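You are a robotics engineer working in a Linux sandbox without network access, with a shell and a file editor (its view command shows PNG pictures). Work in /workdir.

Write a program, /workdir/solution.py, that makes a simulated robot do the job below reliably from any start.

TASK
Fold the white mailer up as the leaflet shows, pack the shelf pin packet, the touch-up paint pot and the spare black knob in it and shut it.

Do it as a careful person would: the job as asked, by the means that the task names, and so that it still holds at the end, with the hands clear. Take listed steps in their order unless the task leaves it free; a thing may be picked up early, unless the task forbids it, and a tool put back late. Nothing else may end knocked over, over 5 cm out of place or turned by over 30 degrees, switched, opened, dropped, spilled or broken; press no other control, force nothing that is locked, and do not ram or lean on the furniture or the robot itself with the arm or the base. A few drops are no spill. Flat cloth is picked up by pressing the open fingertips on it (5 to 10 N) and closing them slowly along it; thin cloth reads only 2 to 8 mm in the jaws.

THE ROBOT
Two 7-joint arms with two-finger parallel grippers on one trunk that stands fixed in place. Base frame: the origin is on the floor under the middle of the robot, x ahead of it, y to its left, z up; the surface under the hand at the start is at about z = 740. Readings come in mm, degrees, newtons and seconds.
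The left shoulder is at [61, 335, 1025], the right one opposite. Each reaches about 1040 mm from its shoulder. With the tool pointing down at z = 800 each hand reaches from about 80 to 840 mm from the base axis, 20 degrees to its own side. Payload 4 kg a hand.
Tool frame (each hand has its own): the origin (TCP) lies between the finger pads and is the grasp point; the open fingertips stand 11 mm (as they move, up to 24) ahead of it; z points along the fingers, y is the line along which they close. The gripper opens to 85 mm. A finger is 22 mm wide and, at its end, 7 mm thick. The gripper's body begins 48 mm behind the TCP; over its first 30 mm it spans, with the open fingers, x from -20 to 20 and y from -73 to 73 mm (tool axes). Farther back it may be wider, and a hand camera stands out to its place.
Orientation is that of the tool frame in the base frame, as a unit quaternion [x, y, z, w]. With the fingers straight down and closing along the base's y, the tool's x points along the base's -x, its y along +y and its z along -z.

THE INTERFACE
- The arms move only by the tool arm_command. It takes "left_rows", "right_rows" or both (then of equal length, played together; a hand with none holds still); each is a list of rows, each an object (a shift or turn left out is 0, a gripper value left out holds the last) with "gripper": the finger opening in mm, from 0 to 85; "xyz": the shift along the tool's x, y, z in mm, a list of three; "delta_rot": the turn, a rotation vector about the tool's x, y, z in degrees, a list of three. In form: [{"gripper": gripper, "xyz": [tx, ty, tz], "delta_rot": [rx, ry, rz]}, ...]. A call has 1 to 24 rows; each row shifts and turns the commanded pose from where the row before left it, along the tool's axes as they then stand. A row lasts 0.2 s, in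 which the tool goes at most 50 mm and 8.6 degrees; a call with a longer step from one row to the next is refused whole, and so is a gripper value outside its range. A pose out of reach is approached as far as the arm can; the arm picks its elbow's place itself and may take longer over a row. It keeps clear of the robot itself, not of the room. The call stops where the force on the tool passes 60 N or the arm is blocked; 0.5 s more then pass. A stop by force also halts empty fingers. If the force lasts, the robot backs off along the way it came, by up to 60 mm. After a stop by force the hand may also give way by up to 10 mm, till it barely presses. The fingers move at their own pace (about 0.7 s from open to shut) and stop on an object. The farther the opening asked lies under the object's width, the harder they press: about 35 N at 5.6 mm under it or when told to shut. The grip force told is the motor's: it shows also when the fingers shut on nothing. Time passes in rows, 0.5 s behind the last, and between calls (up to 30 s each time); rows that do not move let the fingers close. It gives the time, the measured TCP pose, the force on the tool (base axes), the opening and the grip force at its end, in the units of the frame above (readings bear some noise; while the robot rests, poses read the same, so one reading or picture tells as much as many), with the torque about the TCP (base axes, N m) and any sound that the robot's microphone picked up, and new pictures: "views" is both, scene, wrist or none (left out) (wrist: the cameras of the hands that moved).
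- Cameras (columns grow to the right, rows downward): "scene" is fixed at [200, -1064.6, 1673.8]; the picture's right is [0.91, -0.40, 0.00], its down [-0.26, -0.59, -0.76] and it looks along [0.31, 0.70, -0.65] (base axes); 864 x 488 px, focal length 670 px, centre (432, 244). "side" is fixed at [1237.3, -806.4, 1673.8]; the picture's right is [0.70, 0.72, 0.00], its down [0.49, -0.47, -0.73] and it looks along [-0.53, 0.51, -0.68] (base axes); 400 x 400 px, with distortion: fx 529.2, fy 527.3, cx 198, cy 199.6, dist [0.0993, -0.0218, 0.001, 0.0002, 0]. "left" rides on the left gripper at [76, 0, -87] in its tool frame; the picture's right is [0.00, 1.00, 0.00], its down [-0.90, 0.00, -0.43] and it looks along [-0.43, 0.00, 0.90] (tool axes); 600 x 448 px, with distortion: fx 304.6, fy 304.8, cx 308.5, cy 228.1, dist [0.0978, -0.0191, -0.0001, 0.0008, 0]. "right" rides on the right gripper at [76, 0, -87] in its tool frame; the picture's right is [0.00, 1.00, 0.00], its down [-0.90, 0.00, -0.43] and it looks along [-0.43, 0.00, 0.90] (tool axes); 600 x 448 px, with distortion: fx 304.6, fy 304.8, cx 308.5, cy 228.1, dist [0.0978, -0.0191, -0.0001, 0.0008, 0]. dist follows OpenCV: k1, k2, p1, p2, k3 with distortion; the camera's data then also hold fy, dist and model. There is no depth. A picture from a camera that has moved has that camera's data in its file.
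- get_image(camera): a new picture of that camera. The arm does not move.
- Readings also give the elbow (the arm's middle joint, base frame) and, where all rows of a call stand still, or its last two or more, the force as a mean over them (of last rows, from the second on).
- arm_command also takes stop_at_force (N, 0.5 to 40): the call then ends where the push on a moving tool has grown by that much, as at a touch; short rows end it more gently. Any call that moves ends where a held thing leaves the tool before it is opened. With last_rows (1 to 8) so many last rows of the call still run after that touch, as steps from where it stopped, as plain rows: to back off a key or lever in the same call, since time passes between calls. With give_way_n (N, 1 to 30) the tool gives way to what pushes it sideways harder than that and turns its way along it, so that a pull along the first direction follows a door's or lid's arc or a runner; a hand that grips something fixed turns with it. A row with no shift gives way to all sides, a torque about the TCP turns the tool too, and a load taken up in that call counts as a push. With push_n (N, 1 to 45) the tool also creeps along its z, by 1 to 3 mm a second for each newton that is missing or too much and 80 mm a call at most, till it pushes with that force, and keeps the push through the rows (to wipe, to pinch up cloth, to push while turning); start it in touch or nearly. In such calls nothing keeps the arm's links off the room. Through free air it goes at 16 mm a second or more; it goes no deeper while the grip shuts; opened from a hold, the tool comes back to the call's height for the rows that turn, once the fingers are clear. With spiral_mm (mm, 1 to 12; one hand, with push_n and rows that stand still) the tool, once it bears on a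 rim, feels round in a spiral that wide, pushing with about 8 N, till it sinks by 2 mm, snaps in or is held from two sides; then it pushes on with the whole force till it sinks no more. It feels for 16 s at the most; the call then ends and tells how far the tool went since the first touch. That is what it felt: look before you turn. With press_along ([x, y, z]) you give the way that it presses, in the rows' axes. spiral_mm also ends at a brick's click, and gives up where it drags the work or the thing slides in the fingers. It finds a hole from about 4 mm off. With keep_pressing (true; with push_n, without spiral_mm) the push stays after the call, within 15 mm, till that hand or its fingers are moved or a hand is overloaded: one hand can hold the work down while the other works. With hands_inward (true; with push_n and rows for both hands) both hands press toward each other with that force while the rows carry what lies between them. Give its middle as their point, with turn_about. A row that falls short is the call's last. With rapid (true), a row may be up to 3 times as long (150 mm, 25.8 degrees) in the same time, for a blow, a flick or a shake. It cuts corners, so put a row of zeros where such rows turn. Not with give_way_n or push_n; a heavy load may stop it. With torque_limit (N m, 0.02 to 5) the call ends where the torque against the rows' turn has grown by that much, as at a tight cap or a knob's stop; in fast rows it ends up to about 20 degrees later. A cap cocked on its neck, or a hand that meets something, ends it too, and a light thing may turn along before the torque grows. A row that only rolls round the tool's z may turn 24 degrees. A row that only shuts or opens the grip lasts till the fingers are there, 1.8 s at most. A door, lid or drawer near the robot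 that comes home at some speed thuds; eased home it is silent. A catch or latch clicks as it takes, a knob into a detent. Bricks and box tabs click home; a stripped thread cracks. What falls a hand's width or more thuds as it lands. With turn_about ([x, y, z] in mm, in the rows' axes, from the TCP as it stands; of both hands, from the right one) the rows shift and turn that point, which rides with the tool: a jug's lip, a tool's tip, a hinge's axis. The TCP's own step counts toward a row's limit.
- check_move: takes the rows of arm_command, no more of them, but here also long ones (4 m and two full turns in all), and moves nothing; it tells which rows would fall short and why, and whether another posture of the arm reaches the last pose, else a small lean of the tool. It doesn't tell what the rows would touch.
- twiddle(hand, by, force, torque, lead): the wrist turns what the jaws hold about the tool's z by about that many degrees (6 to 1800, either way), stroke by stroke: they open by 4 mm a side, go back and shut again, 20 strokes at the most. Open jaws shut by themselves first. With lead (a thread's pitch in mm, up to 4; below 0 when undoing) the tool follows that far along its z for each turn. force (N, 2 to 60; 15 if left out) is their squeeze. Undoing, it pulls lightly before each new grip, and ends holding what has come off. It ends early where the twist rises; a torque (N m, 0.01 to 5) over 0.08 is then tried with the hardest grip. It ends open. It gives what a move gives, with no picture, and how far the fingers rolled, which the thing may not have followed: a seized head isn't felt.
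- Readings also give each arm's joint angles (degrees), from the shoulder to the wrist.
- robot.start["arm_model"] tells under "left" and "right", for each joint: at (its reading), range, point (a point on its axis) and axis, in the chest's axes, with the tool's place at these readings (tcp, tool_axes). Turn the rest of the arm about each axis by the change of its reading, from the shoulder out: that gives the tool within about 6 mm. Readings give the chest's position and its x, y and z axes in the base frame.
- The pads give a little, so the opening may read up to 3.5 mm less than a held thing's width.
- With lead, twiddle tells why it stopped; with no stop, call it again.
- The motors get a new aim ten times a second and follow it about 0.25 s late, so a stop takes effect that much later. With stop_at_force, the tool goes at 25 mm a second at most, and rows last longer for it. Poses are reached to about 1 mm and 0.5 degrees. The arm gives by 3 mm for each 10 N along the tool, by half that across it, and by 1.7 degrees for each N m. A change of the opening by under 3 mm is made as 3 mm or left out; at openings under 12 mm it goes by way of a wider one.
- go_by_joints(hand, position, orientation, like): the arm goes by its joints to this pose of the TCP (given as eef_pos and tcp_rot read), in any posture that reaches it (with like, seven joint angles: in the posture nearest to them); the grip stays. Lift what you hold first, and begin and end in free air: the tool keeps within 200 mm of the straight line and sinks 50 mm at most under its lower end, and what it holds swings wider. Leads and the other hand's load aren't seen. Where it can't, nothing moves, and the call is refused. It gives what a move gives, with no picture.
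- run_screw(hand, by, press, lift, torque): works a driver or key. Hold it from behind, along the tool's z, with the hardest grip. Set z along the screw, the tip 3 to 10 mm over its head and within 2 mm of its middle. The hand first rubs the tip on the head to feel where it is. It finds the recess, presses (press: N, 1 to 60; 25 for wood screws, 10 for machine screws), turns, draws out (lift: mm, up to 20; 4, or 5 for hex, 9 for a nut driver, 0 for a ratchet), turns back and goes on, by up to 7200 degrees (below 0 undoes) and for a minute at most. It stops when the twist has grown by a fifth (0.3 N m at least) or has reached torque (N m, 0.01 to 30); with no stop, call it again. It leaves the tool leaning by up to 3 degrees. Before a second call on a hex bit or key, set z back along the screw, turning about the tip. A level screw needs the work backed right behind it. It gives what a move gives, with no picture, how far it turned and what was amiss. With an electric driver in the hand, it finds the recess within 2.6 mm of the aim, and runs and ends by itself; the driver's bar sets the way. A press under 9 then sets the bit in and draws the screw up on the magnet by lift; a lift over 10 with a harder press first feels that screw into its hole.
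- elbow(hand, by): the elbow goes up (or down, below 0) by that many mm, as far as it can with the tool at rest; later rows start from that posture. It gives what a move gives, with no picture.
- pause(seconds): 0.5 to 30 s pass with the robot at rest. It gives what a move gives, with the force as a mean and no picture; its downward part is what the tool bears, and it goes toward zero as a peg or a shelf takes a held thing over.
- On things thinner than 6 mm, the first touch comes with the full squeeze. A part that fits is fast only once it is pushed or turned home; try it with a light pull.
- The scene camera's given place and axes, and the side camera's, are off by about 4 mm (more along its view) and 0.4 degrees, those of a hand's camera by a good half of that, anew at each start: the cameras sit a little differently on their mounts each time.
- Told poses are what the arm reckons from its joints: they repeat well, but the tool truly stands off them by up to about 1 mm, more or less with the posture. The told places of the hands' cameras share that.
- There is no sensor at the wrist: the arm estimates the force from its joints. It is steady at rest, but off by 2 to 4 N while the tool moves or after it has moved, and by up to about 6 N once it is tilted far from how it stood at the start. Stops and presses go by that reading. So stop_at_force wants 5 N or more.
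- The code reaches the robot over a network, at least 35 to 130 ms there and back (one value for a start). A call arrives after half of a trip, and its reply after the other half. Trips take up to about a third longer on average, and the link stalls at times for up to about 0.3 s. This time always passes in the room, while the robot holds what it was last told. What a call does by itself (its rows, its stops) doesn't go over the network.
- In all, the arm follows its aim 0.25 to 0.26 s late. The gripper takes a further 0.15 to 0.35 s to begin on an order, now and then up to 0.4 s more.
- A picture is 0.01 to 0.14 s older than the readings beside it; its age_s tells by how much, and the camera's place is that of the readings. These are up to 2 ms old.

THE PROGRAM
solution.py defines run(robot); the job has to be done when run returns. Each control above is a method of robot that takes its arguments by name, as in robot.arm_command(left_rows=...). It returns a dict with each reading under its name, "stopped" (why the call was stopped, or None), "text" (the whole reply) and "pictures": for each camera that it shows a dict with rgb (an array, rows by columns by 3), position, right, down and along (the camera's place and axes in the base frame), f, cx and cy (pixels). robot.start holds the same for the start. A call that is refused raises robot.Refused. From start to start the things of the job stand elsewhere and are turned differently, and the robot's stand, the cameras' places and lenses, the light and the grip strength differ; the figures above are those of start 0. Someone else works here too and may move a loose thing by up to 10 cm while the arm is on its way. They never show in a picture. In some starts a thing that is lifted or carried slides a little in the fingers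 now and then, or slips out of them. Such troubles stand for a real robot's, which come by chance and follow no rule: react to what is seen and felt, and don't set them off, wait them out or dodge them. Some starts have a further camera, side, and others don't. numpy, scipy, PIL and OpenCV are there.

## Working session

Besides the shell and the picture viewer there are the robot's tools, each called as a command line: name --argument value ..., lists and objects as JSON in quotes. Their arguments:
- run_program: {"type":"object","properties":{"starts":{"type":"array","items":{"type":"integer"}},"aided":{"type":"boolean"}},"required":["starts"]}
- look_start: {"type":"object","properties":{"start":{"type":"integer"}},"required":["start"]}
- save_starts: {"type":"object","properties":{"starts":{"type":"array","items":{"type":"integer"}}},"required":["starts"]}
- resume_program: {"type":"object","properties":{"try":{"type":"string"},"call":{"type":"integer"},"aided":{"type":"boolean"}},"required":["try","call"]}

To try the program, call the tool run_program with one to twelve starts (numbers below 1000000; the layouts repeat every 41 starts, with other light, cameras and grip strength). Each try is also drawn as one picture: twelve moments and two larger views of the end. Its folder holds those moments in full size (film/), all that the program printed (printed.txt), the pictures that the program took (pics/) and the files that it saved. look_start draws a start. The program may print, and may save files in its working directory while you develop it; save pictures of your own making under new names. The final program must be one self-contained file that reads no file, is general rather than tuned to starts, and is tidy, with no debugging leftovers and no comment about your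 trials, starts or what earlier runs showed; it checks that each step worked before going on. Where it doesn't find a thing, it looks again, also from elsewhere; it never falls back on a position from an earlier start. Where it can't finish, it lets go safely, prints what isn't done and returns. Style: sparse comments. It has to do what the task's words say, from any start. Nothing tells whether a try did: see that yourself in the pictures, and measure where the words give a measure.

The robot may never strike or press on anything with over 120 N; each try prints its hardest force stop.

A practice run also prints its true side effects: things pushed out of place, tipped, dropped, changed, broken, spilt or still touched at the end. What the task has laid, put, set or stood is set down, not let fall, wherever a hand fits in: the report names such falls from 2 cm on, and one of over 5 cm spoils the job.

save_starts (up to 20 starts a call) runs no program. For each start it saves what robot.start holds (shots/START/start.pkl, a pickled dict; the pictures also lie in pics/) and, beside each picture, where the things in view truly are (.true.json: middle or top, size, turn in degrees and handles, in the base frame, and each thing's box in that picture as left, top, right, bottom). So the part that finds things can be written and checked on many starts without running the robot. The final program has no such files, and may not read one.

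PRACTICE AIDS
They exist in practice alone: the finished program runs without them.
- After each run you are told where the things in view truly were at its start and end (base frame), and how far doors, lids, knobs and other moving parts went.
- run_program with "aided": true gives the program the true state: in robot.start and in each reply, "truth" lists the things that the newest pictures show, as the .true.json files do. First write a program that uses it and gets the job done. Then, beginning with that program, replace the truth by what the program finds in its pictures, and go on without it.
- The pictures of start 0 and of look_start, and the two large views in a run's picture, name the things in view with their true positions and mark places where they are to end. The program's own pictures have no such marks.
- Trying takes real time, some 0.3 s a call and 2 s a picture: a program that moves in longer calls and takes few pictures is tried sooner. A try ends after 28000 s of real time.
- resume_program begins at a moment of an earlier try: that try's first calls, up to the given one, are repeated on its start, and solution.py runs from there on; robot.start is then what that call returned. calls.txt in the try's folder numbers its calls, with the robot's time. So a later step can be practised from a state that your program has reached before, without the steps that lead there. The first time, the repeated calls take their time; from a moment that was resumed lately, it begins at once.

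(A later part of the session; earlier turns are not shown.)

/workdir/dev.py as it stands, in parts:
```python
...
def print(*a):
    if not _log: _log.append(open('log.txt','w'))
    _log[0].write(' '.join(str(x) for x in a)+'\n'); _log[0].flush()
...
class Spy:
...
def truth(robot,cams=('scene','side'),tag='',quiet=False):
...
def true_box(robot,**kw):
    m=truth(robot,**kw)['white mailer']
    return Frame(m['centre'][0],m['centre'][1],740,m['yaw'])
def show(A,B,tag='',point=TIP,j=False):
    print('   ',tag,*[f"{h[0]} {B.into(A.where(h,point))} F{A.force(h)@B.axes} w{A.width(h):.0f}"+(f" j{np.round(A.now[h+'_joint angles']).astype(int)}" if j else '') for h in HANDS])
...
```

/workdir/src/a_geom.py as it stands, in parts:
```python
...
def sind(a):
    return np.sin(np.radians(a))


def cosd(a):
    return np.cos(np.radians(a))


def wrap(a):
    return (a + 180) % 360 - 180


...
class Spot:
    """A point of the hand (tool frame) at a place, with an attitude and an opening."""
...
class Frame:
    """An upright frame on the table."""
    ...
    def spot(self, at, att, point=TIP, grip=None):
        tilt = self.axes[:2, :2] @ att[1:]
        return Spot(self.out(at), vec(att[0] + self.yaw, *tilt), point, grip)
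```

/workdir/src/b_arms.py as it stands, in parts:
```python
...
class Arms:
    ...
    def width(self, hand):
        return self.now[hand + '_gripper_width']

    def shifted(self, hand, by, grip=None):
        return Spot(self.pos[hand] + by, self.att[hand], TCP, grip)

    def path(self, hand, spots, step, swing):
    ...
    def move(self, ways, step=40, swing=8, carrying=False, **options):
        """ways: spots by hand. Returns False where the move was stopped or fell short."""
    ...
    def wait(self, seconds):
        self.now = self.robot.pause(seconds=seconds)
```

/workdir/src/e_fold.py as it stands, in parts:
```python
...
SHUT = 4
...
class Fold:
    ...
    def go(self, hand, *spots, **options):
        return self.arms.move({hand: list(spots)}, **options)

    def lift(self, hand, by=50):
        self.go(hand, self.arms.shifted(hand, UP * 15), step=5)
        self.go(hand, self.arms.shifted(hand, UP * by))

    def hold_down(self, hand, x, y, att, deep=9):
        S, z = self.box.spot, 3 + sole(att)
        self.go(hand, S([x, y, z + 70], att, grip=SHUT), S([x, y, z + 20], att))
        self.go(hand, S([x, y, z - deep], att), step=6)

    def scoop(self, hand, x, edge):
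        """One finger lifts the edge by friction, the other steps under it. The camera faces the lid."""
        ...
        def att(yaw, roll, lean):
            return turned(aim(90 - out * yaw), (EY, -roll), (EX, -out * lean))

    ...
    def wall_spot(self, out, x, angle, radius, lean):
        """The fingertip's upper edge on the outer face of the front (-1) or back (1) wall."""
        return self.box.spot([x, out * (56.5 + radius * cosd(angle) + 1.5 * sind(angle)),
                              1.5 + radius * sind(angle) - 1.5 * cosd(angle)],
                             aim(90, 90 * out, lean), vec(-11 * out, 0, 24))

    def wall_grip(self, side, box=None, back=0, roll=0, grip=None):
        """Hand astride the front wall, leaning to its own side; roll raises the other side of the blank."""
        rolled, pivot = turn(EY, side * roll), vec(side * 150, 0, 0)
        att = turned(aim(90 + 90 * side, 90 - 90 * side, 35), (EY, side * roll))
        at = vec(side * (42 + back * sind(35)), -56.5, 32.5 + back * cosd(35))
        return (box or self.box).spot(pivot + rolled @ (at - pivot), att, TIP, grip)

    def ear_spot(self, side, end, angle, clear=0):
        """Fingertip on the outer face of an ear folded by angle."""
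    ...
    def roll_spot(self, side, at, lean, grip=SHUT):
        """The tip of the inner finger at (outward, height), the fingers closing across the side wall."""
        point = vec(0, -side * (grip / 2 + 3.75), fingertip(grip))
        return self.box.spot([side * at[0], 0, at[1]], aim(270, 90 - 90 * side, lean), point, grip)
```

resume_program --try "runs/022_start2" --call 67 --aided true

```text
start 2: the program ran to its end; ended at 184 s after 40 calls; force stops 0; side effects: spares box front is still touched; picture: runs/024_start2/film.png
truly, at the start (base frame, mm): white mailer middle [562.0, -134.0, 741.0], turned -174.0 degrees; shelf pin packet middle [538.0, 90.0, 750.0], turned -59.0 degrees; white mailer inside top [562.0, -138.0, 743.0], turned -174.0 degrees; touch-up paint pot middle [400.0, 88.0, 755.0], turned 150.0 degrees; spare black knob middle [443.0, 25.0, 752.0], turned -95.0 degrees; white mailer right back ear middle [462.0, -230.0, 741.0], turned to 0.0 degrees (shut 90.0, open 0.0); white mailer back wall middle [571.0, -220.0, 741.0], turned to -0.0 degrees (shut 90.0, open 0.0); white mailer right lid wing middle [483.0, -315.0, 741.0], turned to 0.0 degrees (shut 90.0, open 0.0); white mailer right outer wall middle [445.0, -147.0, 741.0], turned to -0.0 degrees (shut 90.0, open 0.0); white mailer right wall top middle [412.0, -150.0, 741.0], turned to 0.0 degrees (shut 90.0, open 0.0); white mailer lid middle [581.0, -303.0, 741.0], turned to -0.0 degrees (shut 90.0, open 0.0); white mailer right inner wall middle [380.0, -154.0, 741.0], turned to 0.0 degrees (shut 90.0, open 0.0); white mailer right front ear middle [444.0, -62.0, 741.0], turned to -0.0 degrees (shut 90.0, open 0.0); white mailer tuck flap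 middle [589.0, -384.0, 741.0], turned to -0.0 degrees (shut 90.0, open 0.0); white mailer left back ear middle [680.0, -206.0, 741.0], turned to 0.0 degrees (shut 90.0, open 0.0); white mailer front wall middle [553.0, -49.0, 741.0], turned to 0.0 degrees (shut 90.0, open 0.0)
truly, at the end (base frame, mm): white mailer middle [470.0, -222.0, 742.0], turned 90.0 degrees; shelf pin packet middle [538.0, 90.0, 750.0], turned -59.0 degrees; white mailer inside top [466.0, -222.0, 743.0], turned 90.0 degrees; touch-up paint pot middle [400.0, 88.0, 755.0], turned 150.0 degrees; spare black knob middle [443.0, 25.0, 752.0], turned -95.0 degrees; white mailer right front ear middle [527.0, -112.0, 770.0], turned to -0.9 degrees (shut 90.0, open 0.0); white mailer front wall middle [527.0, -222.0, 771.0], turned to 90.0 degrees (shut 90.0, open 0.0); white mailer right outer wall middle [470.0, -104.0, 742.0], turned to 0.2 degrees (shut 90.0, open 0.0); white mailer left inner wall middle [470.0, -405.0, 742.0], turned to -0.0 degrees (shut 90.0, open 0.0); white mailer left wall top middle [470.0, -373.0, 742.0], turned to -0.0 degrees (shut 90.0, open 0.0); white mailer right wall top middle [470.0, -71.0, 742.0], turned to -0.0 degrees (shut 90.0, open 0.0); white mailer left outer wall middle [470.0, -340.0, 742.0], turned to 0.4 degrees (shut 90.0, open 0.0); white mailer left back ear middle [424.0, -306.0, 778.0], turned to 91.0 degrees (shut 90.0, open 0.0); white mailer left lid wing middle [348.0, -320.0, 833.0], turned to 0.3 degrees (shut 90.0, open 0.0); white mailer right back ear middle [401.0, -112.0, 767.0], turned to -0.7 degrees (shut 90.0, open 0.0); white mailer back wall middle [401.0, -222.0, 768.0], turned to 64.9 degrees (shut 90.0, open 0.0)
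truly, parts that move: white mailer right back ear turns from 90 (shut) to 0 (open) degrees: 0 at the start, -0.7 to 0 on the way, -0.7 at the end; white mailer back wall turns from 90 (shut) to 0 (open) degrees: -0 at the start, -0 to 87.6 on the way, 64.9 at the end; white mailer right lid wing turns from 90 (shut) to 0 (open) degrees: 0 at the start, 0 to 0.3 on the way, 0.3 at the end; white mailer right outer wall turns from 90 (shut) to 0 (open) degrees: -0 at the start, -0 to 0.2 on the way, 0.2 at the end; white mailer right wall top turns from 90 (shut) to 0 (open) degrees: 0 at the start, 0 to 0 on the way, -0 at the end; white mailer lid turns from 90 (shut) to 0 (open) degrees: -0 at the start, -21.7 to -0 on the way, -21.7 at the end; white mailer right inner wall turns from 90 (shut) to 0 (open) degrees: 0 at the start, 0 to 0 on the way, -0 at the end; white mailer right front ear turns from 90 (shut) to 0 (open) degrees: -0 at the start, -1 to -0 on the way, -0.9 at the end
```

```bash
cd /workdir; ./L | cut -c1-170; tail -1 $(ls -d runs/*|tail -1)/calls.txt
```

```text
#2  box [565.0, -137.0, 741.0] -174.0  bw=77 fw=81 lid=-22
    pinch l [ 41.9 -56.3  32. ] F[-0.5  0.7  1.4] w3 j[ 75  52  28  94  25  24 -88] r [153.4 368.6 260.3] F[-1.1  0.3  0.2] w4 j[-26  19   0  88   0  74 -64]
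#10  box [470.0, -222.0, 742.0] 90.0  bw=71 fw=90 lid=-22
    down l [ 41.5 -56.6  32.2] F[ 0.2 -0.6  1.8] w3 j[ 38  55   7  80 120 -40 -78] r [-297.6   19.2  260.4] F[-0.7 -0.1  0. ] w4 j[-26  19   0  88   0  74 -64]
    ear l [ 41.5 -56.6  32.2] F[ 0.6 -0.9  4.8] w3 j[ 38  55   7  80 120 -40 -78] r [-135.3 -103.    19.3] F[-1.3 -0.5 -1.9] w4 j[-27  67 -13  60 -19  82 -43]
#14  box [468.0, -221.0, 742.0] 89.0  bw=71 fw=90 Lfe=20
#17  box [470.0, -221.0, 741.0] 90.0  bw=70 fw=90 Lfe=88
    ear l [ 41.5 -57.1  31.6] F[ 1.8 -1.2  6.6] w3 j[ 38  55   7  81 119 -40 -78] r [-57.6 -33.   18.6] F[-2.4 -0.7 -0.4] w4 j[-40  51 -24 115 -51  30 -38]
#21  box [470.0, -222.0, 742.0] 90.0  bw=70 fw=90 Lfe=160
#25  box [470.0, -222.0, 741.0] 90.0  bw=70 fw=90 Lfe=95
    ear l [ 41.6 -57.   31.7] F[-1.2 -1.6  2.1] w3 j[ 38  55   7  80 119 -40 -78] r [-136.1  103.4   19.9] F[-0.6  1.2 -1.3] w4 j[-58  47 -17 128 -47  35 -19]
#29  box [472.0, -223.0, 742.0] 91.0  fw=90 Lbe=22 Lfe=95
#32  box [470.0, -222.0, 741.0] 90.0  bw=87 fw=90 Lbe=88 Lfe=95
    ear l [ 41.7 -56.3  31.9] F[-1.4 -0.4  3.2] w3 j[ 38  55   7  80 120 -40 -78] r [-54.3  38.7  19.1] F[-0.6 -1.7 -1.4] w4 j[-28  53 -14 101 -26  57 -33]
#36  box [470.0, -222.0, 742.0] 90.0  bw=64 fw=90 Lbe=154 Lfe=95
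#40  box [470.0, -222.0, 741.0] 90.0  bw=65 fw=90 Lbe=91
107 184.0 s get_image
```

```bash
cd /workdir; cat > solution.py <<'E'
import sys; sys.path.insert(0,'/workdir')
from dev import *
from dev import print
def run(robot):
    robot=Spy(robot); J=Fold(robot); A=J.arms; B=J.box=true_box(robot)
    side=-1; h='right'; o='left'
    Q=lambda at,lean,g=SHUT: J.roll_spot(side,at,lean,g)
    def sh(t): show(A,B,t,Q([0,0],0,A.width(h)).point); print('      ',np.round(A.now[h+'_joint angles']))
    A.move({h:[Q([245,110],45)],o:[J.wall_grip(-side,roll=r) for r in (2,4,6,8)]}); truth(robot,tag='rolled')
    J.go(h,Q([240,22],45)); J.go(h,Q([192,22],45),step=10); sh('under')
    J.go(o,J.wall_grip(-side),step=5,swing=2); truth(robot)
    arc=lambda a,r: [88.3+r*cosd(a)+6*sind(a),1.5+r*sind(a)-6*cosd(a)]
    J.go(h,*[Q(arc(a,106),45) for a in range(20,61,8)],step=12); sh('60'); truth(robot)
    J.go(h,*[Q(arc(a,106),45) for a in range(68,101,8)],step=12); sh('100'); truth(robot)
    top=lambda a,r: [85-r*sind(a)+6*cosd(a),60+r*cosd(a)+3*sind(a)]
    J.go(h,*[Q(top(a,45),np.interp(a,[20,90],[45,10])) for a in range(30,91,10)],step=10); sh('90'); truth(robot)
    J.go(h,*[Q(top(90,45),10,g) for g in (12,20,28,36,44,52)]); sh('open'); truth(robot)
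    J.go(h,*[Q(top(a,45),10,52) for a in (100,110,120)],step=6); sh('120'); truth(robot)
    J.go(h,*[Q([85-45*sind(a)-3,60+45*cosd(a)],np.interp(a,[120,150],[10,0]),g) for a,g in ((130,46),(140,38),(150,30))],step=4); sh('150'); truth(robot)
    J.go(h,*[B.spot([side*85,0,22],aim(270),TIP,g) for g in (24,18,12)],step=4); sh('shut'); truth(robot)
    J.go(h,B.spot([side*85,0,22],aim(270),TIP,0)); sh('shut'); truth(robot)
    J.go(h,*[B.spot([side*85,0,22],aim(270),TIP,30)]*3); J.go(h,A.shifted(h,UP*120)); truth(robot)
E
```

```text
(no output)
```

resume_program --try "runs/024_start2" --call 107 --aided true

```text
start 2: the program ran to its end; ended at 230 s after 38 calls; force stops 0; side effects: spares box front is still touched; picture: runs/025_start2/film.png
truly, at the start (base frame, mm): white mailer middle [562.0, -134.0, 741.0], turned -174.0 degrees; shelf pin packet middle [538.0, 90.0, 750.0], turned -59.0 degrees; white mailer inside top [562.0, -138.0, 743.0], turned -174.0 degrees; touch-up paint pot middle [400.0, 88.0, 755.0], turned 150.0 degrees; spare black knob middle [443.0, 25.0, 752.0], turned -95.0 degrees; white mailer right back ear middle [462.0, -230.0, 741.0], turned to 0.0 degrees (shut 90.0, open 0.0); white mailer back wall middle [571.0, -220.0, 741.0], turned to -0.0 degrees (shut 90.0, open 0.0); white mailer right lid wing middle [483.0, -315.0, 741.0], turned to 0.0 degrees (shut 90.0, open 0.0); white mailer right outer wall middle [445.0, -147.0, 741.0], turned to -0.0 degrees (shut 90.0, open 0.0); white mailer right wall top middle [412.0, -150.0, 741.0], turned to 0.0 degrees (shut 90.0, open 0.0); white mailer lid middle [581.0, -303.0, 741.0], turned to -0.0 degrees (shut 90.0, open 0.0); white mailer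 right inner wall middle [380.0, -154.0, 741.0], turned to 0.0 degrees (shut 90.0, open 0.0); white mailer right front ear middle [444.0, -62.0, 741.0], turned to -0.0 degrees (shut 90.0, open 0.0); white mailer tuck flap middle [589.0, -384.0, 741.0], turned to -0.0 degrees (shut 90.0, open 0.0); white mailer left back ear middle [680.0, -206.0, 741.0], turned to 0.0 degrees (shut 90.0, open 0.0); white mailer front wall middle [553.0, -49.0, 741.0], turned to 0.0 degrees (shut 90.0, open 0.0)
truly, at the end (base frame, mm): white mailer middle [471.0, -223.0, 743.0], turned 90.0 degrees; shelf pin packet middle [538.0, 90.0, 750.0], turned -59.0 degrees; white mailer inside top [467.0, -223.0, 744.0], turned 90.0 degrees; touch-up paint pot middle [400.0, 88.0, 755.0], turned 150.0 degrees; spare black knob middle [443.0, 25.0, 752.0], turned -95.0 degrees; white mailer right front ear middle [528.0, -113.0, 773.0], turned to -0.9 degrees (shut 90.0, open 0.0); white mailer front wall middle [527.0, -223.0, 772.0], turned to 89.9 degrees (shut 90.0, open 0.0); white mailer right outer wall middle [471.0, -105.0, 745.0], turned to 0.7 degrees (shut 90.0, open 0.0); white mailer left inner wall middle [471.0, -327.0, 811.0], turned to 63.4 degrees (shut 90.0, open 0.0); white mailer right wall top middle [471.0, -72.0, 746.0], turned to 1.2 degrees (shut 90.0, open 0.0); white mailer left wall top middle [471.0, -349.0, 790.0], turned to 29.5 degrees (shut 90.0, open 0.0); white mailer left back ear middle [426.0, -310.0, 777.0], turned to 84.8 degrees (shut 90.0, open 0.0); white mailer right back ear middle [403.0, -113.0, 770.0], turned to -0.6 degrees (shut 90.0, open 0.0); white mailer left lid wing middle [352.0, -323.0, 835.0], turned to 0.3 degrees (shut 90.0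, open 0.0); white mailer back wall middle [402.0, -223.0, 770.0], turned to 66.5 degrees (shut 90.0, open 0.0); white mailer left front ear middle [503.0, -306.0, 770.0], turned to 94.7 degrees (shut 90.0, open 0.0)
truly, parts that move: white mailer right back ear turns from 90 (shut) to 0 (open) degrees: 0 at the start, -0.7 to 0 on the way, -0.6 at the end; white mailer back wall turns from 90 (shut) to 0 (open) degrees: -0 at the start, -0 to 87.6 on the way, 66.5 at the end; white mailer right lid wing turns from 90 (shut) to 0 (open) degrees: 0 at the start, 0 to 0.3 on the way, 0.3 at the end; white mailer right outer wall turns from 90 (shut) to 0 (open) degrees: -0 at the start, -0 to 2.3 on the way, 0.7 at the end; white mailer right wall top turns from 90 (shut) to 0 (open) degrees: 0 at the start, 0 to 3 on the way, 1.2 at the end; white mailer lid turns from 90 (shut) to 0 (open) degrees: -0 at the start, -21.7 to -0 on the way, -21.5 at the end; white mailer right inner wall turns from 90 (shut) to 0 (open) degrees: 0 at the start, 0 to 2.3 on the way, 2.3 at the end; white mailer right front ear turns from 90 (shut) to 0 (open) degrees: -0 at the start, -1 to -0 on the way, -0.9 at the end
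```

```bash
cd /workdir; ./L | cut -c1-170; ./P -c 6 -s 1 -b 300,100,620,440 '1[4-9]*scene'
```

```text
#2  box [470.0, -222.0, 742.0] 90.0  bw=65 fw=90 Lbe=91
#5 rolled box [470.0, -220.0, 760.0] 90.0 8 bw=65 fw=88 Lfe=95 Riw=2 Row=2 Rwt=3
    under l [ 47.7 -51.   46. ] F[-1.2 -0.5 -0.1] w3 r [-193.2    0.4   22.5] F[-1.  -1.4 -2. ] w4
       [-57.  61. -33.  91. -10.  60.  39.]
#10  box [470.0, -222.0, 742.0] 90.0  bw=65 fw=90 Lbe=91 Lfe=95 Liw=8 Low=19 Lwt=9
    60 l [ 41.5 -51.   31.7] F[-0.7 -0.8  0.2] w3 r [-147.4    0.3   91. ] F[-1.9 -0.9 -3.7] w4
       [-56.  52. -37.  96. -13.  60.  34.]
#13  box [470.0, -222.0, 742.0] 90.0  fw=90 Lbe=91 Lfe=95 Liw=6 Low=60 Lwt=6
    100 l [ 41.8 -50.6  31.6] F[ 0.4 -0.6 -0.9] w3 r [-76.7   0.5 107.7] F[-2.   0.4 -1.9] w4
       [-51.  48. -40. 103. -17.  53.  31.]
#16  box [470.0, -221.0, 742.0] 90.0  fw=90 Lbe=91 Lfe=95 Liw=10 Low=91 Lwt=11
    90 l [ 41.8 -50.9  31.6] F[ 1.1 -0.4 -0.6] w3 r [-40.9   0.3  65. ] F[-0.2  0.6  2.4] w4
       [-11.  33. -18. 111.  -0.  36.  -4.]
#19  box [470.0, -221.0, 742.0] 90.0  bw=65 fw=90 Lbe=100 Lfe=95 Liw=34 Low=91 Lwt=56 lid=-22
    open l [ 43.7 -26.5  34.6] F[-0.2 -0.3 -0.6] w3 r [-41.    0.1  64.5] F[-1.  -1.1  0. ] w53
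       [ -8.  33. -18. 111.  -0.  36.  -7.]
#22  box [470.0, -222.0, 742.0] 90.0  bw=65 fw=90 Lbe=95 Lfe=95 Liw=37 Low=88 Lwt=57 lid=-22
    120 l [ 43.8 -26.8  34.5] F[-1.3 -1.3 -0.1] w3 r [-43.7  -0.5  43.1] F[ 0.2 -0.5  4.4] w53
       [ -7.  35. -17. 112.   0.  32.  -7.]
#25  box [471.0, -222.0, 742.0] 90.0  bw=65 fw=90 Lbe=94 Lfe=95 Liw=84 Low=90 Lwt=37 lid=-22
    150 l [ 40.  -36.6  32.1] F[-3.8 -1.6 -1.3] w3 r [-56.2  -1.1  28.1] F[ 6.9  1.8 13.1] w31
       [  5.  36.  -6. 112.   8.  32. -17.]
#28  box [470.0, -224.0, 742.0] 90.0  bw=65 fw=90 Lbe=89 Lfe=95 Liw=99 Low=89 Lwt=29 lid=-22
    shut l [ 22.1 -36.8  35.7] F[-30.3  -1.3  -2.6] w5 r [-80.   -2.3  29.6] F[28.6  2.1 15.3] w17
       [ -1.  36.  -8. 112.   8.  32. -10.]
#31  box [465.0, -246.0, 744.0] 95.0 2 bw=66 fw=87 Lbe=89 Lfe=95 Liw=106 Low=89 Lwt=24 lid=-22
    shut l [ 22.4 -37.   35.2] F[-29.7  -1.1  -2.9] w5 r [-79.7  -2.3  29.5] F[27.9  1.8 14.5] w16
       [ -1.  36.  -8. 112.   8.  32. -10.]
#34  box [465.0, -246.0, 744.0] 95.0 1 bw=66 fw=87 Lbe=89 Lfe=95 Liw=107 Low=89 Lwt=23 lid=-22
   note #35 ["right hand out of reach, approached as far as the arm can: row 1 (row 1: the arm can't take that pose from this posture; short by "]
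   lag #36 right [ -3.6 -36.7 -14.8] [ -8  23 -12 106   4  50  -4]
#38  box [471.0, -223.0, 743.0] 90.0 1 bw=66 fw=90 Lbe=85 Lfe=95 Liw=63 Lwt=30
/workdir/runs/025_start2 10 (1920, 680)
```

View /workdir/tmp/m.png

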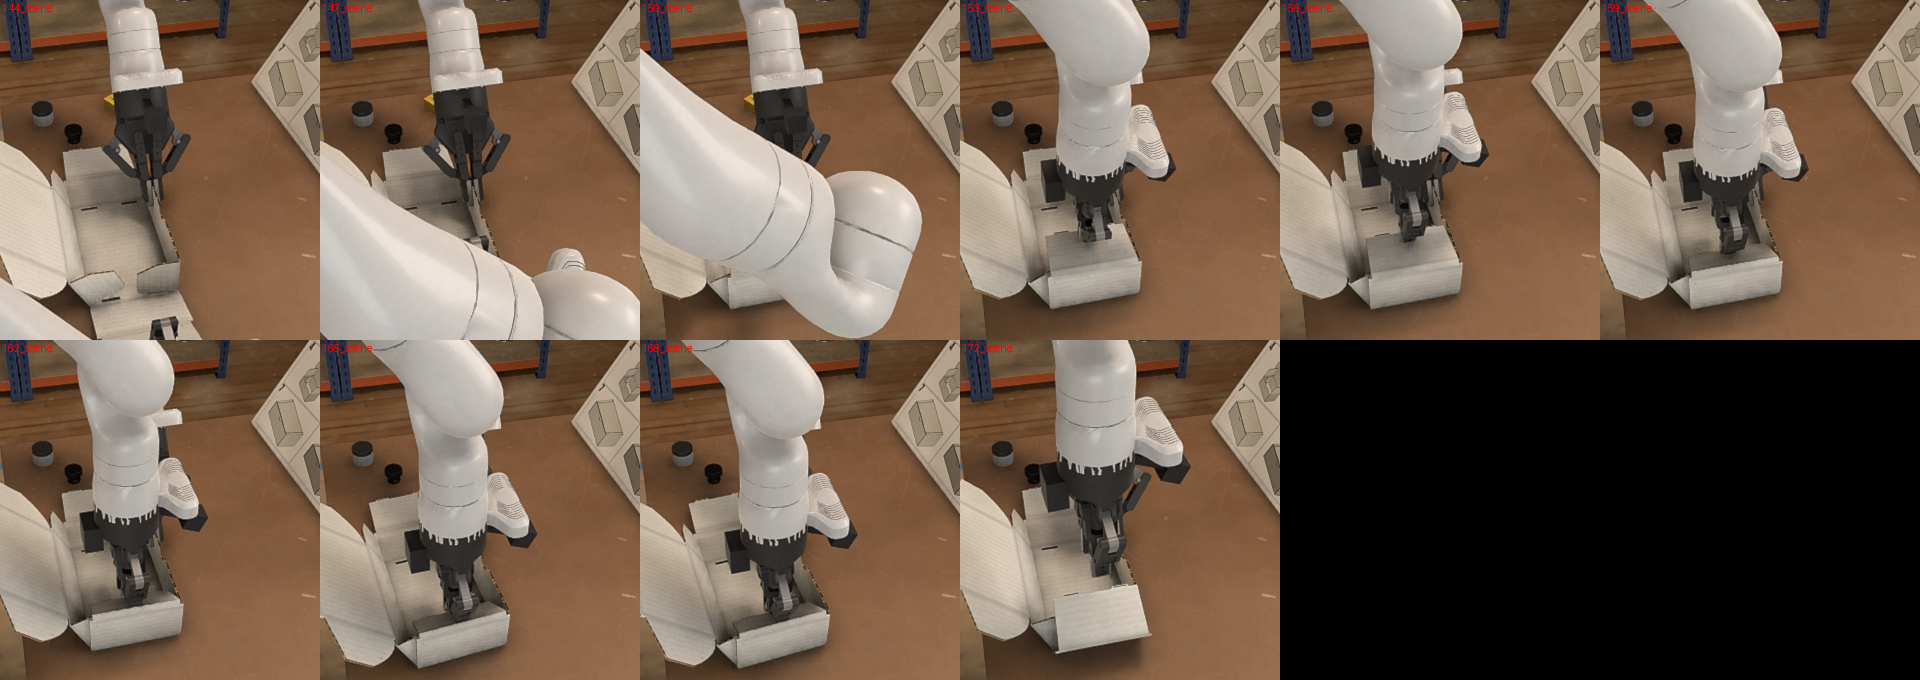

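```bash
cd /workdir; sed -i 's/point = vec(0, -side \* (grip/point = vec(0, side * (grip/' src/e_fold.py; sed -i "s/sh('60'); truth(robot)/sh('60')/; s/sh('100'); truth(robot)/sh('100')/" solution.py
```

```text
(no output)
```

resume_program --try "runs/024_start2" --call 107 --aided true

```text
start 2: the program ran to its end; ended at 237 s after 35 calls; force stops 0; side effects: spares box front is still touched; picture: runs/026_start2/film.png
truly, at the start (base frame, mm): white mailer middle [562.0, -134.0, 741.0], turned -174.0 degrees; shelf pin packet middle [538.0, 90.0, 750.0], turned -59.0 degrees; white mailer inside top [562.0, -138.0, 743.0], turned -174.0 degrees; touch-up paint pot middle [400.0, 88.0, 755.0], turned 150.0 degrees; spare black knob middle [443.0, 25.0, 752.0], turned -95.0 degrees; white mailer right back ear middle [462.0, -230.0, 741.0], turned to 0.0 degrees (shut 90.0, open 0.0); white mailer back wall middle [571.0, -220.0, 741.0], turned to -0.0 degrees (shut 90.0, open 0.0); white mailer right lid wing middle [483.0, -315.0, 741.0], turned to 0.0 degrees (shut 90.0, open 0.0); white mailer right outer wall middle [445.0, -147.0, 741.0], turned to -0.0 degrees (shut 90.0, open 0.0); white mailer right wall top middle [412.0, -150.0, 741.0], turned to 0.0 degrees (shut 90.0, open 0.0); white mailer lid middle [581.0, -303.0, 741.0], turned to -0.0 degrees (shut 90.0, open 0.0); white mailer right inner wall middle [380.0, -154.0, 741.0], turned to 0.0 degrees (shut 90.0, open 0.0); white mailer right front ear middle [444.0, -62.0, 741.0], turned to -0.0 degrees (shut 90.0, open 0.0); white mailer tuck flap middle [589.0, -384.0, 741.0], turned to -0.0 degrees (shut 90.0, open 0.0); white mailer left back ear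 middle [680.0, -206.0, 741.0], turned to 0.0 degrees (shut 90.0, open 0.0); white mailer front wall middle [553.0, -49.0, 741.0], turned to 0.0 degrees (shut 90.0, open 0.0)
truly, at the end (base frame, mm): white mailer middle [470.0, -222.0, 742.0], turned 90.0 degrees; shelf pin packet middle [538.0, 90.0, 750.0], turned -59.0 degrees; white mailer inside top [466.0, -222.0, 744.0], turned 90.0 degrees; touch-up paint pot middle [400.0, 88.0, 755.0], turned 150.0 degrees; spare black knob middle [443.0, 25.0, 752.0], turned -95.0 degrees; white mailer right front ear middle [527.0, -112.0, 771.0], turned to -0.9 degrees (shut 90.0, open 0.0); white mailer front wall middle [526.0, -222.0, 772.0], turned to 89.3 degrees (shut 90.0, open 0.0); white mailer left inner wall middle [469.0, -334.0, 818.0], turned to 43.5 degrees (shut 90.0, open 0.0); white mailer right outer wall middle [470.0, -104.0, 743.0], turned to 0.7 degrees (shut 90.0, open 0.0); white mailer right wall top middle [470.0, -71.0, 743.0], turned to 1.2 degrees (shut 90.0, open 0.0); white mailer left wall top middle [469.0, -349.0, 791.0], turned to 30.0 degrees (shut 90.0, open 0.0); white mailer left back ear middle [424.0, -313.0, 777.0], turned to 74.9 degrees (shut 90.0, open 0.0); white mailer right back ear middle [402.0, -112.0, 767.0], turned to -0.6 degrees (shut 90.0, open 0.0); white mailer back wall middle [402.0, -221.0, 769.0], turned to 67.3 degrees (shut 90.0, open 0.0); white mailer left front ear middle [501.0, -308.0, 771.0], turned to 87.3 degrees (shut 90.0, open 0.0); white mailer left lid wing middle [351.0, -320.0, 835.0], turned to 0.3 degrees (shut 90.0, open 0.0)
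truly, parts that move: white mailer right back ear turns from 90 (shut) to 0 (open) degrees: 0 at the start, -0.7 to 0 on the way, -0.6 at the end; white mailer back wall turns from 90 (shut) to 0 (open) degrees: -0 at the start, -0 to 67.3 on the way, 67.3 at the end; white mailer right lid wing turns from 90 (shut) to 0 (open) degrees: 0 at the start, 0 to 0 on the way, 0 at the end; white mailer right outer wall turns from 90 (shut) to 0 (open) degrees: -0 at the start, -0 to 2.3 on the way, 0.7 at the end; white mailer right wall top turns from 90 (shut) to 0 (open) degrees: 0 at the start, 0 to 3 on the way, 1.2 at the end; white mailer lid turns from 90 (shut) to 0 (open) degrees: -0 at the start, -0 to -0 on the way, -0 at the end; white mailer right inner wall turns from 90 (shut) to 0 (open) degrees: 0 at the start, 0 to 2.3 on the way, 2.3 at the end; white mailer right front ear turns from 90 (shut) to 0 (open) degrees: -0 at the start, -0.9 to -0 on the way, -0.9 at the end
```

```bash
cd /workdir; ./L | cut -c1-170; ./P -c 6 -s 1 -b 300,100,620,440 '1[5-9]*scene'
```

```text
#2  box [470.0, -222.0, 742.0] 90.0  bw=65 fw=90 Lbe=91
#5 rolled box [470.0, -220.0, 760.0] 90.0 8 bw=65 fw=88 Lbe=91 Lfe=95 Riw=2 Row=2 Rwt=3
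    under l [ 47.1 -62.3  45.7] F[-0.5 -0.3 -0.6] w3 r [-192.9   -0.1   21.9] F[-1.5 -0.5 -2.2] w4
       [-58.  62. -33.  89.  -8.  60.  40.]
#10  box [470.0, -221.0, 741.0] 90.0  bw=66 fw=90 Lbe=91 Lfe=95 Liw=7 Low=14 Lwt=8
    60 l [ 42.1 -62.6  31.6] F[ 1.3 -0.9  1.6] w3 r [-147.7    0.4   91.1] F[-1.  -1.  -1.8] w4
       [-56.  53. -36.  95. -13.  61.  35.]
    100 l [ 42.3 -62.5  31.6] F[ 0.  -0.9  0.3] w3 r [-77.5   0.2 107.3] F[-2.8 -0.8 -2.2] w4
       [-52.  49. -39. 102. -17.  54.  32.]
    90 l [ 41.6 -62.1  31.6] F[-0.8 -0.2  0.5] w3 r [-42.   -0.1  65.6] F[-2.5  0.2  3.7] w4
       [-13.  33. -18. 111.  -0.  37.  -2.]
#15  box [470.0, -221.0, 742.0] 90.0  bw=66 fw=90 Lbe=100 Lfe=96 Liw=37 Low=91 Lwt=56
   lag #16 right [ 0.6 -0.9  2.7] [-16  34 -18 111   0  36   0]
    open l [ 43.6 -86.9  35. ] F[-2.7 -0.2 -0.7] w3 r [-40.2  -0.6  66.1] F[ 0.  -2.1  2.6] w54
       [-16.  34. -18. 111.   0.  36.   0.]
#18  box [470.0, -222.0, 742.0] 90.0  bw=65 fw=90 Lbe=79 Lfe=95 Liw=44 Low=68 Lwt=59
    120 l [ 44.1 -89.   35.8] F[-2.9 -0.9 -0.3] w3 r [-36.8  -1.9  48.8] F[ 5.9 -0.9 12.1] w57
       [-16.  36. -18. 112.   0.  33.   1.]
#21  box [470.0, -222.0, 742.0] 90.0  bw=65 fw=90 Lbe=79 Lfe=95 Liw=66 Low=70 Lwt=41
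    150 l [ 39.2 -81.4  33.9] F[-8.6 -2.  -1.2] w3 r [-42.7  -2.7  35. ] F[12.7  2.3 21.8] w45
       [  0.  35.  -7. 112.   7.  32. -12.]
#24  box [470.0, -226.0, 742.0] 91.0  bw=65 fw=90 Lbe=80 Lfe=95 Liw=82 Low=71 Lwt=27
    shut l [ 42.7 -82.2  33.4] F[-3.1  0.6 -0.3] w3 r [-59.7  -1.9  28.2] F[-2.  -1.7  7.2] w44
       [ -2.  36.  -6. 112.   8.  32. -10.]
#27  box [470.0, -222.0, 742.0] 90.0  bw=67 fw=90 Lbe=70 Lfe=87 Liw=64 Low=51 Lwt=46
    shut l [ 42.8 -82.2  33.5] F[-2.6  0.9 -0.3] w3 r [-59.7  -1.9  28.1] F[-1.2 -1.2  6.9] w44
       [ -1.  36.  -6. 112.   8.  32. -10.]
#30  box [470.0, -222.0, 742.0] 90.0  bw=67 fw=90 Lbe=70 Lfe=87 Liw=64 Low=51 Lwt=46
   lag #31 right [ 2.1 -1.5  6.1] [ -1  36  -6 112   8  32 -11]
   note #32 ['stopped in row 3 (right hand): the held thing left the tool; the commanded pose is now the measured one']
#35  box [470.0, -222.0, 742.0] 90.0 1 bw=67 fw=89 Lbe=75 Lfe=87 Liw=44 Lwt=30
/workdir/runs/026_start2 7 (1920, 680)
```

View /workdir/tmp/m.png

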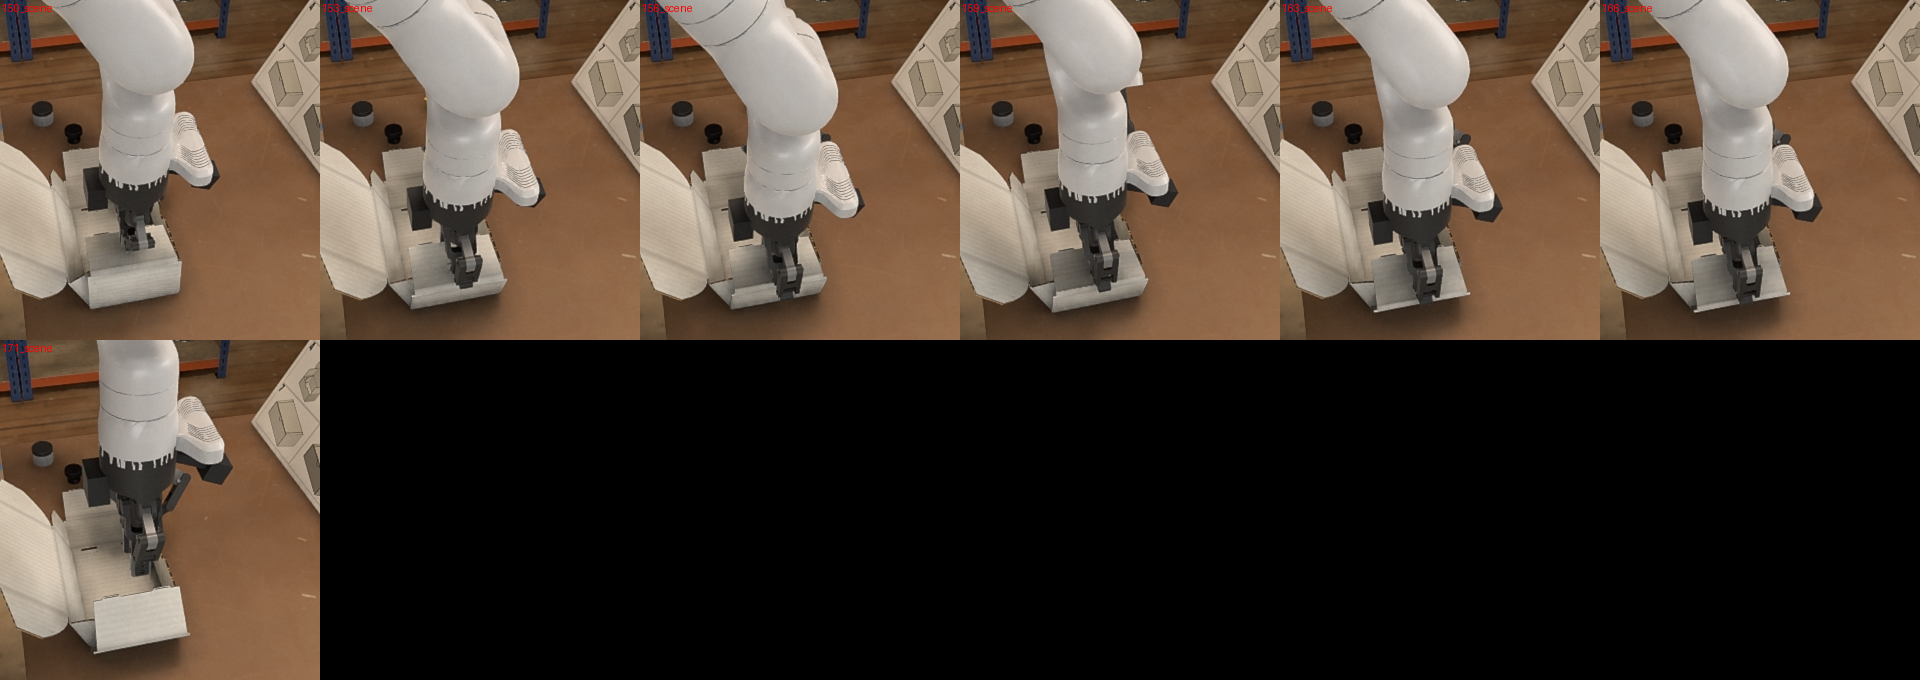

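```bash
cd /workdir; python - <<'E'
s=open('src/e_fold.py').read()
s+='''
    def push_wall(self, hand, out, x, angles, radius, leans, step=10):
        leans = np.interp(angles, [90, 140], leans)
        return self.go(hand, *[self.wall_spot(out, x, a, radius, l) for a, l in zip(angles, leans)], step=step)

    def front_wall(self):
        S = self.box.spot
        self.arms.move({'left': [S([30, -135, 150], aim(90), grip=40)], 'right': [S([30, 170, 150], aim(90), grip=SHUT)]})
        self.hold_down('right', 30, 170, aim(90))
        self.scoop('left', 30, -114.8)
        self.lift('right')
        self.hold_down('right', -30, 10, aim(90, 90, 25), 11)
        self.push_wall('left', -1, 30, np.linspace(25, 151, 17), 49, (45, 30))
        self.arms.wait(9)
        self.note('front')
        self.push_wall('left', -1, 30, np.linspace(142, 55, 9), 49, (45, 30), step=15)
        self.arms.move({h: [self.arms.shifted(h, UP * 15), self.arms.shifted(h, UP * 110)] for h in HANDS}, step=15)

    def back_wall(self):
        S, aside = self.box.spot, aim(90, 0, 38)
        self.arms.move({'right': [S([20, 290, 120], aim(90), grip=40)]})
        self.hold_down('left', 20, -15, aside, 13)
        self.scoop('right', 20, 278)
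        self.lift('left', 20)
        self.hold_down('left', 140, 0, aside, 15)
        self.push_wall('right', 1, 20, np.linspace(10, 100, 19), 205, (45, 45), step=20)
        self.push_wall('right', 1, 20, np.linspace(95, 68, 6), 205, (52, 52), step=20)
        self.push_wall('right', 1, 50, np.linspace(68, 148, 12), 80, (52, 32), step=14)
        self.arms.wait(9)
        self.note('back')
        self.push_wall('right', 1, 50, np.linspace(140, 60, 9), 80, (52, 32), step=20)
        self.go('right', self.wall_spot(1, 50, 40, 170, 40))
        self.lift('left', 120)

    def take_front_wall(self, hand):
        side = SIDE[hand]
        self.go(hand, self.wall_grip(side, back=130, grip=30), self.wall_grip(side, back=40))
        self.go(hand, self.wall_grip(side), step=10)
        self.go(hand, self.wall_grip(side, grip=0))

    def slide_box(self, hand, to):
        side, z = SIDE[hand], to.origin[2] + 1.5
        swing = wrap(to.yaw - self.box.yaw)
        way = [self.wall_grip(side, Frame(*to.origin[:2], z, self.box.yaw + swing * t)) for t in np.linspace(0, 1, 10)]
        self.go(hand, *way, self.wall_grip(side, to), step=20, swing=5, carrying=True)
        self.box = to

    def ear(self, hand, end):
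        side = SIDE[hand]
        outward = self.box.axes @ vec(side, 0, 0)
        start = self.ear_spot(side, end, -10, 30)
        self.go(hand, Spot(start.at + 50 * outward + 100 * UP, start.att, grip=SHUT), Spot(start.at + 20 * outward, start.att))
        self.go(hand, self.ear_spot(side, end, -10, 15),
                *[self.ear_spot(side, end, a) for a in np.linspace(0, 165 if end > 0 else 160, 13)], step=10)
        self.arms.wait(7)
        self.note('ear')
        self.go(hand, *[self.ear_spot(side, end, a) for a in np.linspace(145, 70, 6)], step=12)
        self.go(hand, self.arms.shifted(hand, 80 * outward + 60 * UP))

    def side_wall(self, hand, holder):
        side = SIDE[hand]

        def at(place, lean, grip=SHUT):
            return self.roll_spot(side, place, lean, grip)

        def rising(a, grip):
            return at([88.3 + 106 * cosd(a) + 6 * sind(a), 1.5 + 106 * sind(a) - 6 * cosd(a)], 45, grip)

        def rolling(a, grip):
            return at([85 - 45 * sind(a) + 6 * cosd(a), 60 + 45 * cosd(a) + 3 * sind(a)],
                      np.interp(a, [20, 110], [45, 5]), grip)

        self.arms.move({hand: [at([245, 110], 45)], holder: [self.wall_grip(-side, roll=r) for r in (2, 4, 6, 8)]})
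        self.go(hand, at([240, 22], 45))
        self.go(hand, at([192, 22], 45), step=10)
        self.go(holder, self.wall_grip(-side), step=5, swing=2)
        self.go(hand, *[rising(a, SHUT) for a in range(20, 61, 8)], *[rising(60, 52)] * 3,
                *[rising(a, 52) for a in range(68, 101, 8)], *[rolling(a, 52) for a in range(30, 121, 10)], step=10)
        self.note('120')
        for grip, z in ((44, 29), (36, 23), (28, 18), (20, 16)):
            self.go(hand, Spot(self.arms.pos[hand], self.arms.att[hand], TCP, grip),
                    self.box.spot([side * (93 - grip / 2), 0, z], aim(270)), step=5)
            self.note(grip)
        self.go(hand, self.box.spot([side * 85, 0, 16], aim(270), grip=0))
        self.note('shut')
        self.go(hand, self.box.spot([side * 85, 0, 16], aim(270), grip=30))
        self.go(hand, self.arms.shifted(hand, UP * 120))
'''
open('src/e_fold.py','w').write(s)
E
cat >> dev.py <<'E'
NOTES=set()
def _note(self,tag):
    if NOTES and not (tag in NOTES or 'all' in NOTES): return
    show(self.arms,self.box,str(tag),j=1); truth(self.robot)
Fold.note=_note
E
cat > solution.py <<'E'
import sys; sys.path.insert(0,'/workdir')
from dev import *
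from dev import print
def run(robot):
    robot=Spy(robot); J=Fold(robot); A=J.arms; B=J.box=true_box(robot)
    J.front_wall(); J.box=true_box(robot)
    J.back_wall(); J.box=true_box(robot)
    A.move({'right':[Spot([450,-520,1000],aim(-90))]})
    J.take_front_wall('left'); J.slide_box('left',Frame(470,-222,740,90)); J.box=true_box(robot)
    J.ear('right',-1); J.ear('right',1); truth(robot)
    J.side_wall('right','left'); truth(robot)
E
```

```text
(no output)
```

run_program --starts '[2]' --aided true

```text
start 2: the program ran to its end; ended at 197 s after 101 calls; force stops 0; side effects: spares box front is still touched; picture: runs/027_start2/film.png
truly, at the start (base frame, mm): white mailer middle [562.0, -134.0, 741.0], turned -174.0 degrees; shelf pin packet middle [538.0, 90.0, 750.0], turned -59.0 degrees; white mailer inside top [562.0, -138.0, 743.0], turned -174.0 degrees; touch-up paint pot middle [400.0, 88.0, 755.0], turned 150.0 degrees; spare black knob middle [443.0, 25.0, 752.0], turned -95.0 degrees; white mailer right back ear middle [462.0, -230.0, 741.0], turned to 0.0 degrees (shut 90.0, open 0.0); white mailer back wall middle [571.0, -220.0, 741.0], turned to -0.0 degrees (shut 90.0, open 0.0); white mailer right lid wing middle [483.0, -315.0, 741.0], turned to 0.0 degrees (shut 90.0, open 0.0); white mailer right outer wall middle [445.0, -147.0, 741.0], turned to -0.0 degrees (shut 90.0, open 0.0); white mailer right wall top middle [412.0, -150.0, 741.0], turned to 0.0 degrees (shut 90.0, open 0.0); white mailer lid middle [581.0, -303.0, 741.0], turned to -0.0 degrees (shut 90.0, open 0.0); white mailer right inner wall middle [380.0, -154.0, 741.0], turned to 0.0 degrees (shut 90.0, open 0.0); white mailer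 right front ear middle [444.0, -62.0, 741.0], turned to -0.0 degrees (shut 90.0, open 0.0); white mailer tuck flap middle [589.0, -384.0, 741.0], turned to -0.0 degrees (shut 90.0, open 0.0); white mailer left back ear middle [680.0, -206.0, 741.0], turned to 0.0 degrees (shut 90.0, open 0.0); white mailer front wall middle [553.0, -49.0, 741.0], turned to 0.0 degrees (shut 90.0, open 0.0)
truly, at the end (base frame, mm): white mailer middle [471.0, -219.0, 742.0], turned 90.0 degrees; shelf pin packet middle [538.0, 90.0, 750.0], turned -59.0 degrees; white mailer inside top [467.0, -219.0, 743.0], turned 90.0 degrees; touch-up paint pot middle [400.0, 88.0, 755.0], turned 150.0 degrees; spare black knob middle [443.0, 25.0, 752.0], turned -95.0 degrees; white mailer right front ear middle [529.0, -110.0, 770.0], turned to -4.8 degrees (shut 90.0, open 0.0); white mailer front wall middle [527.0, -219.0, 771.0], turned to 90.1 degrees (shut 90.0, open 0.0); white mailer left inner wall middle [471.0, -321.0, 809.0], turned to 69.3 degrees (shut 90.0, open 0.0); white mailer left lid wing middle [388.0, -318.0, 853.0], turned to 0.2 degrees (shut 90.0, open 0.0); white mailer right outer wall middle [471.0, -101.0, 742.0], turned to 0.7 degrees (shut 90.0, open 0.0); white mailer left wall top middle [471.0, -345.0, 791.0], turned to 29.5 degrees (shut 90.0, open 0.0); white mailer right wall top middle [471.0, -68.0, 742.0], turned to 1.2 degrees (shut 90.0, open 0.0); white mailer lid middle [388.0, -219.0, 852.0], turned to 0.3 degrees (shut 90.0, open 0.0); white mailer left back ear middle [432.0, -306.0, 775.0], turned to 86.6 degrees (shut 90.0, open 0.0); white mailer right back ear middle [408.0, -110.0, 769.0], turned to -0.6 degrees (shut 90.0, open 0.0);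 white mailer back wall middle [408.0, -219.0, 770.0], turned to 76.4 degrees (shut 90.0, open 0.0)
truly, parts that move: white mailer right back ear turns from 90 (shut) to 0 (open) degrees: 0 at the start, -13.4 to 0.1 on the way, -0.6 at the end; white mailer back wall turns from 90 (shut) to 0 (open) degrees: -0 at the start, -0 to 142.5 on the way, 76.4 at the end; white mailer right lid wing turns from 90 (shut) to 0 (open) degrees: 0 at the start, 0 to 0.3 on the way, 0.3 at the end; white mailer right outer wall turns from 90 (shut) to 0 (open) degrees: -0 at the start, -0.1 to 2.3 on the way, 0.7 at the end; white mailer right wall top turns from 90 (shut) to 0 (open) degrees: 0 at the start, -0.7 to 3.1 on the way, 1.2 at the end; white mailer lid turns from 90 (shut) to 0 (open) degrees: -0 at the start, -0 to 10.3 on the way, 0.3 at the end; white mailer right inner wall turns from 90 (shut) to 0 (open) degrees: 0 at the start, 0 to 2.5 on the way, 2.5 at the end; white mailer right front ear turns from 90 (shut) to 0 (open) degrees: -0 at the start, -16.5 to -0 on the way, -4.8 at the end
```

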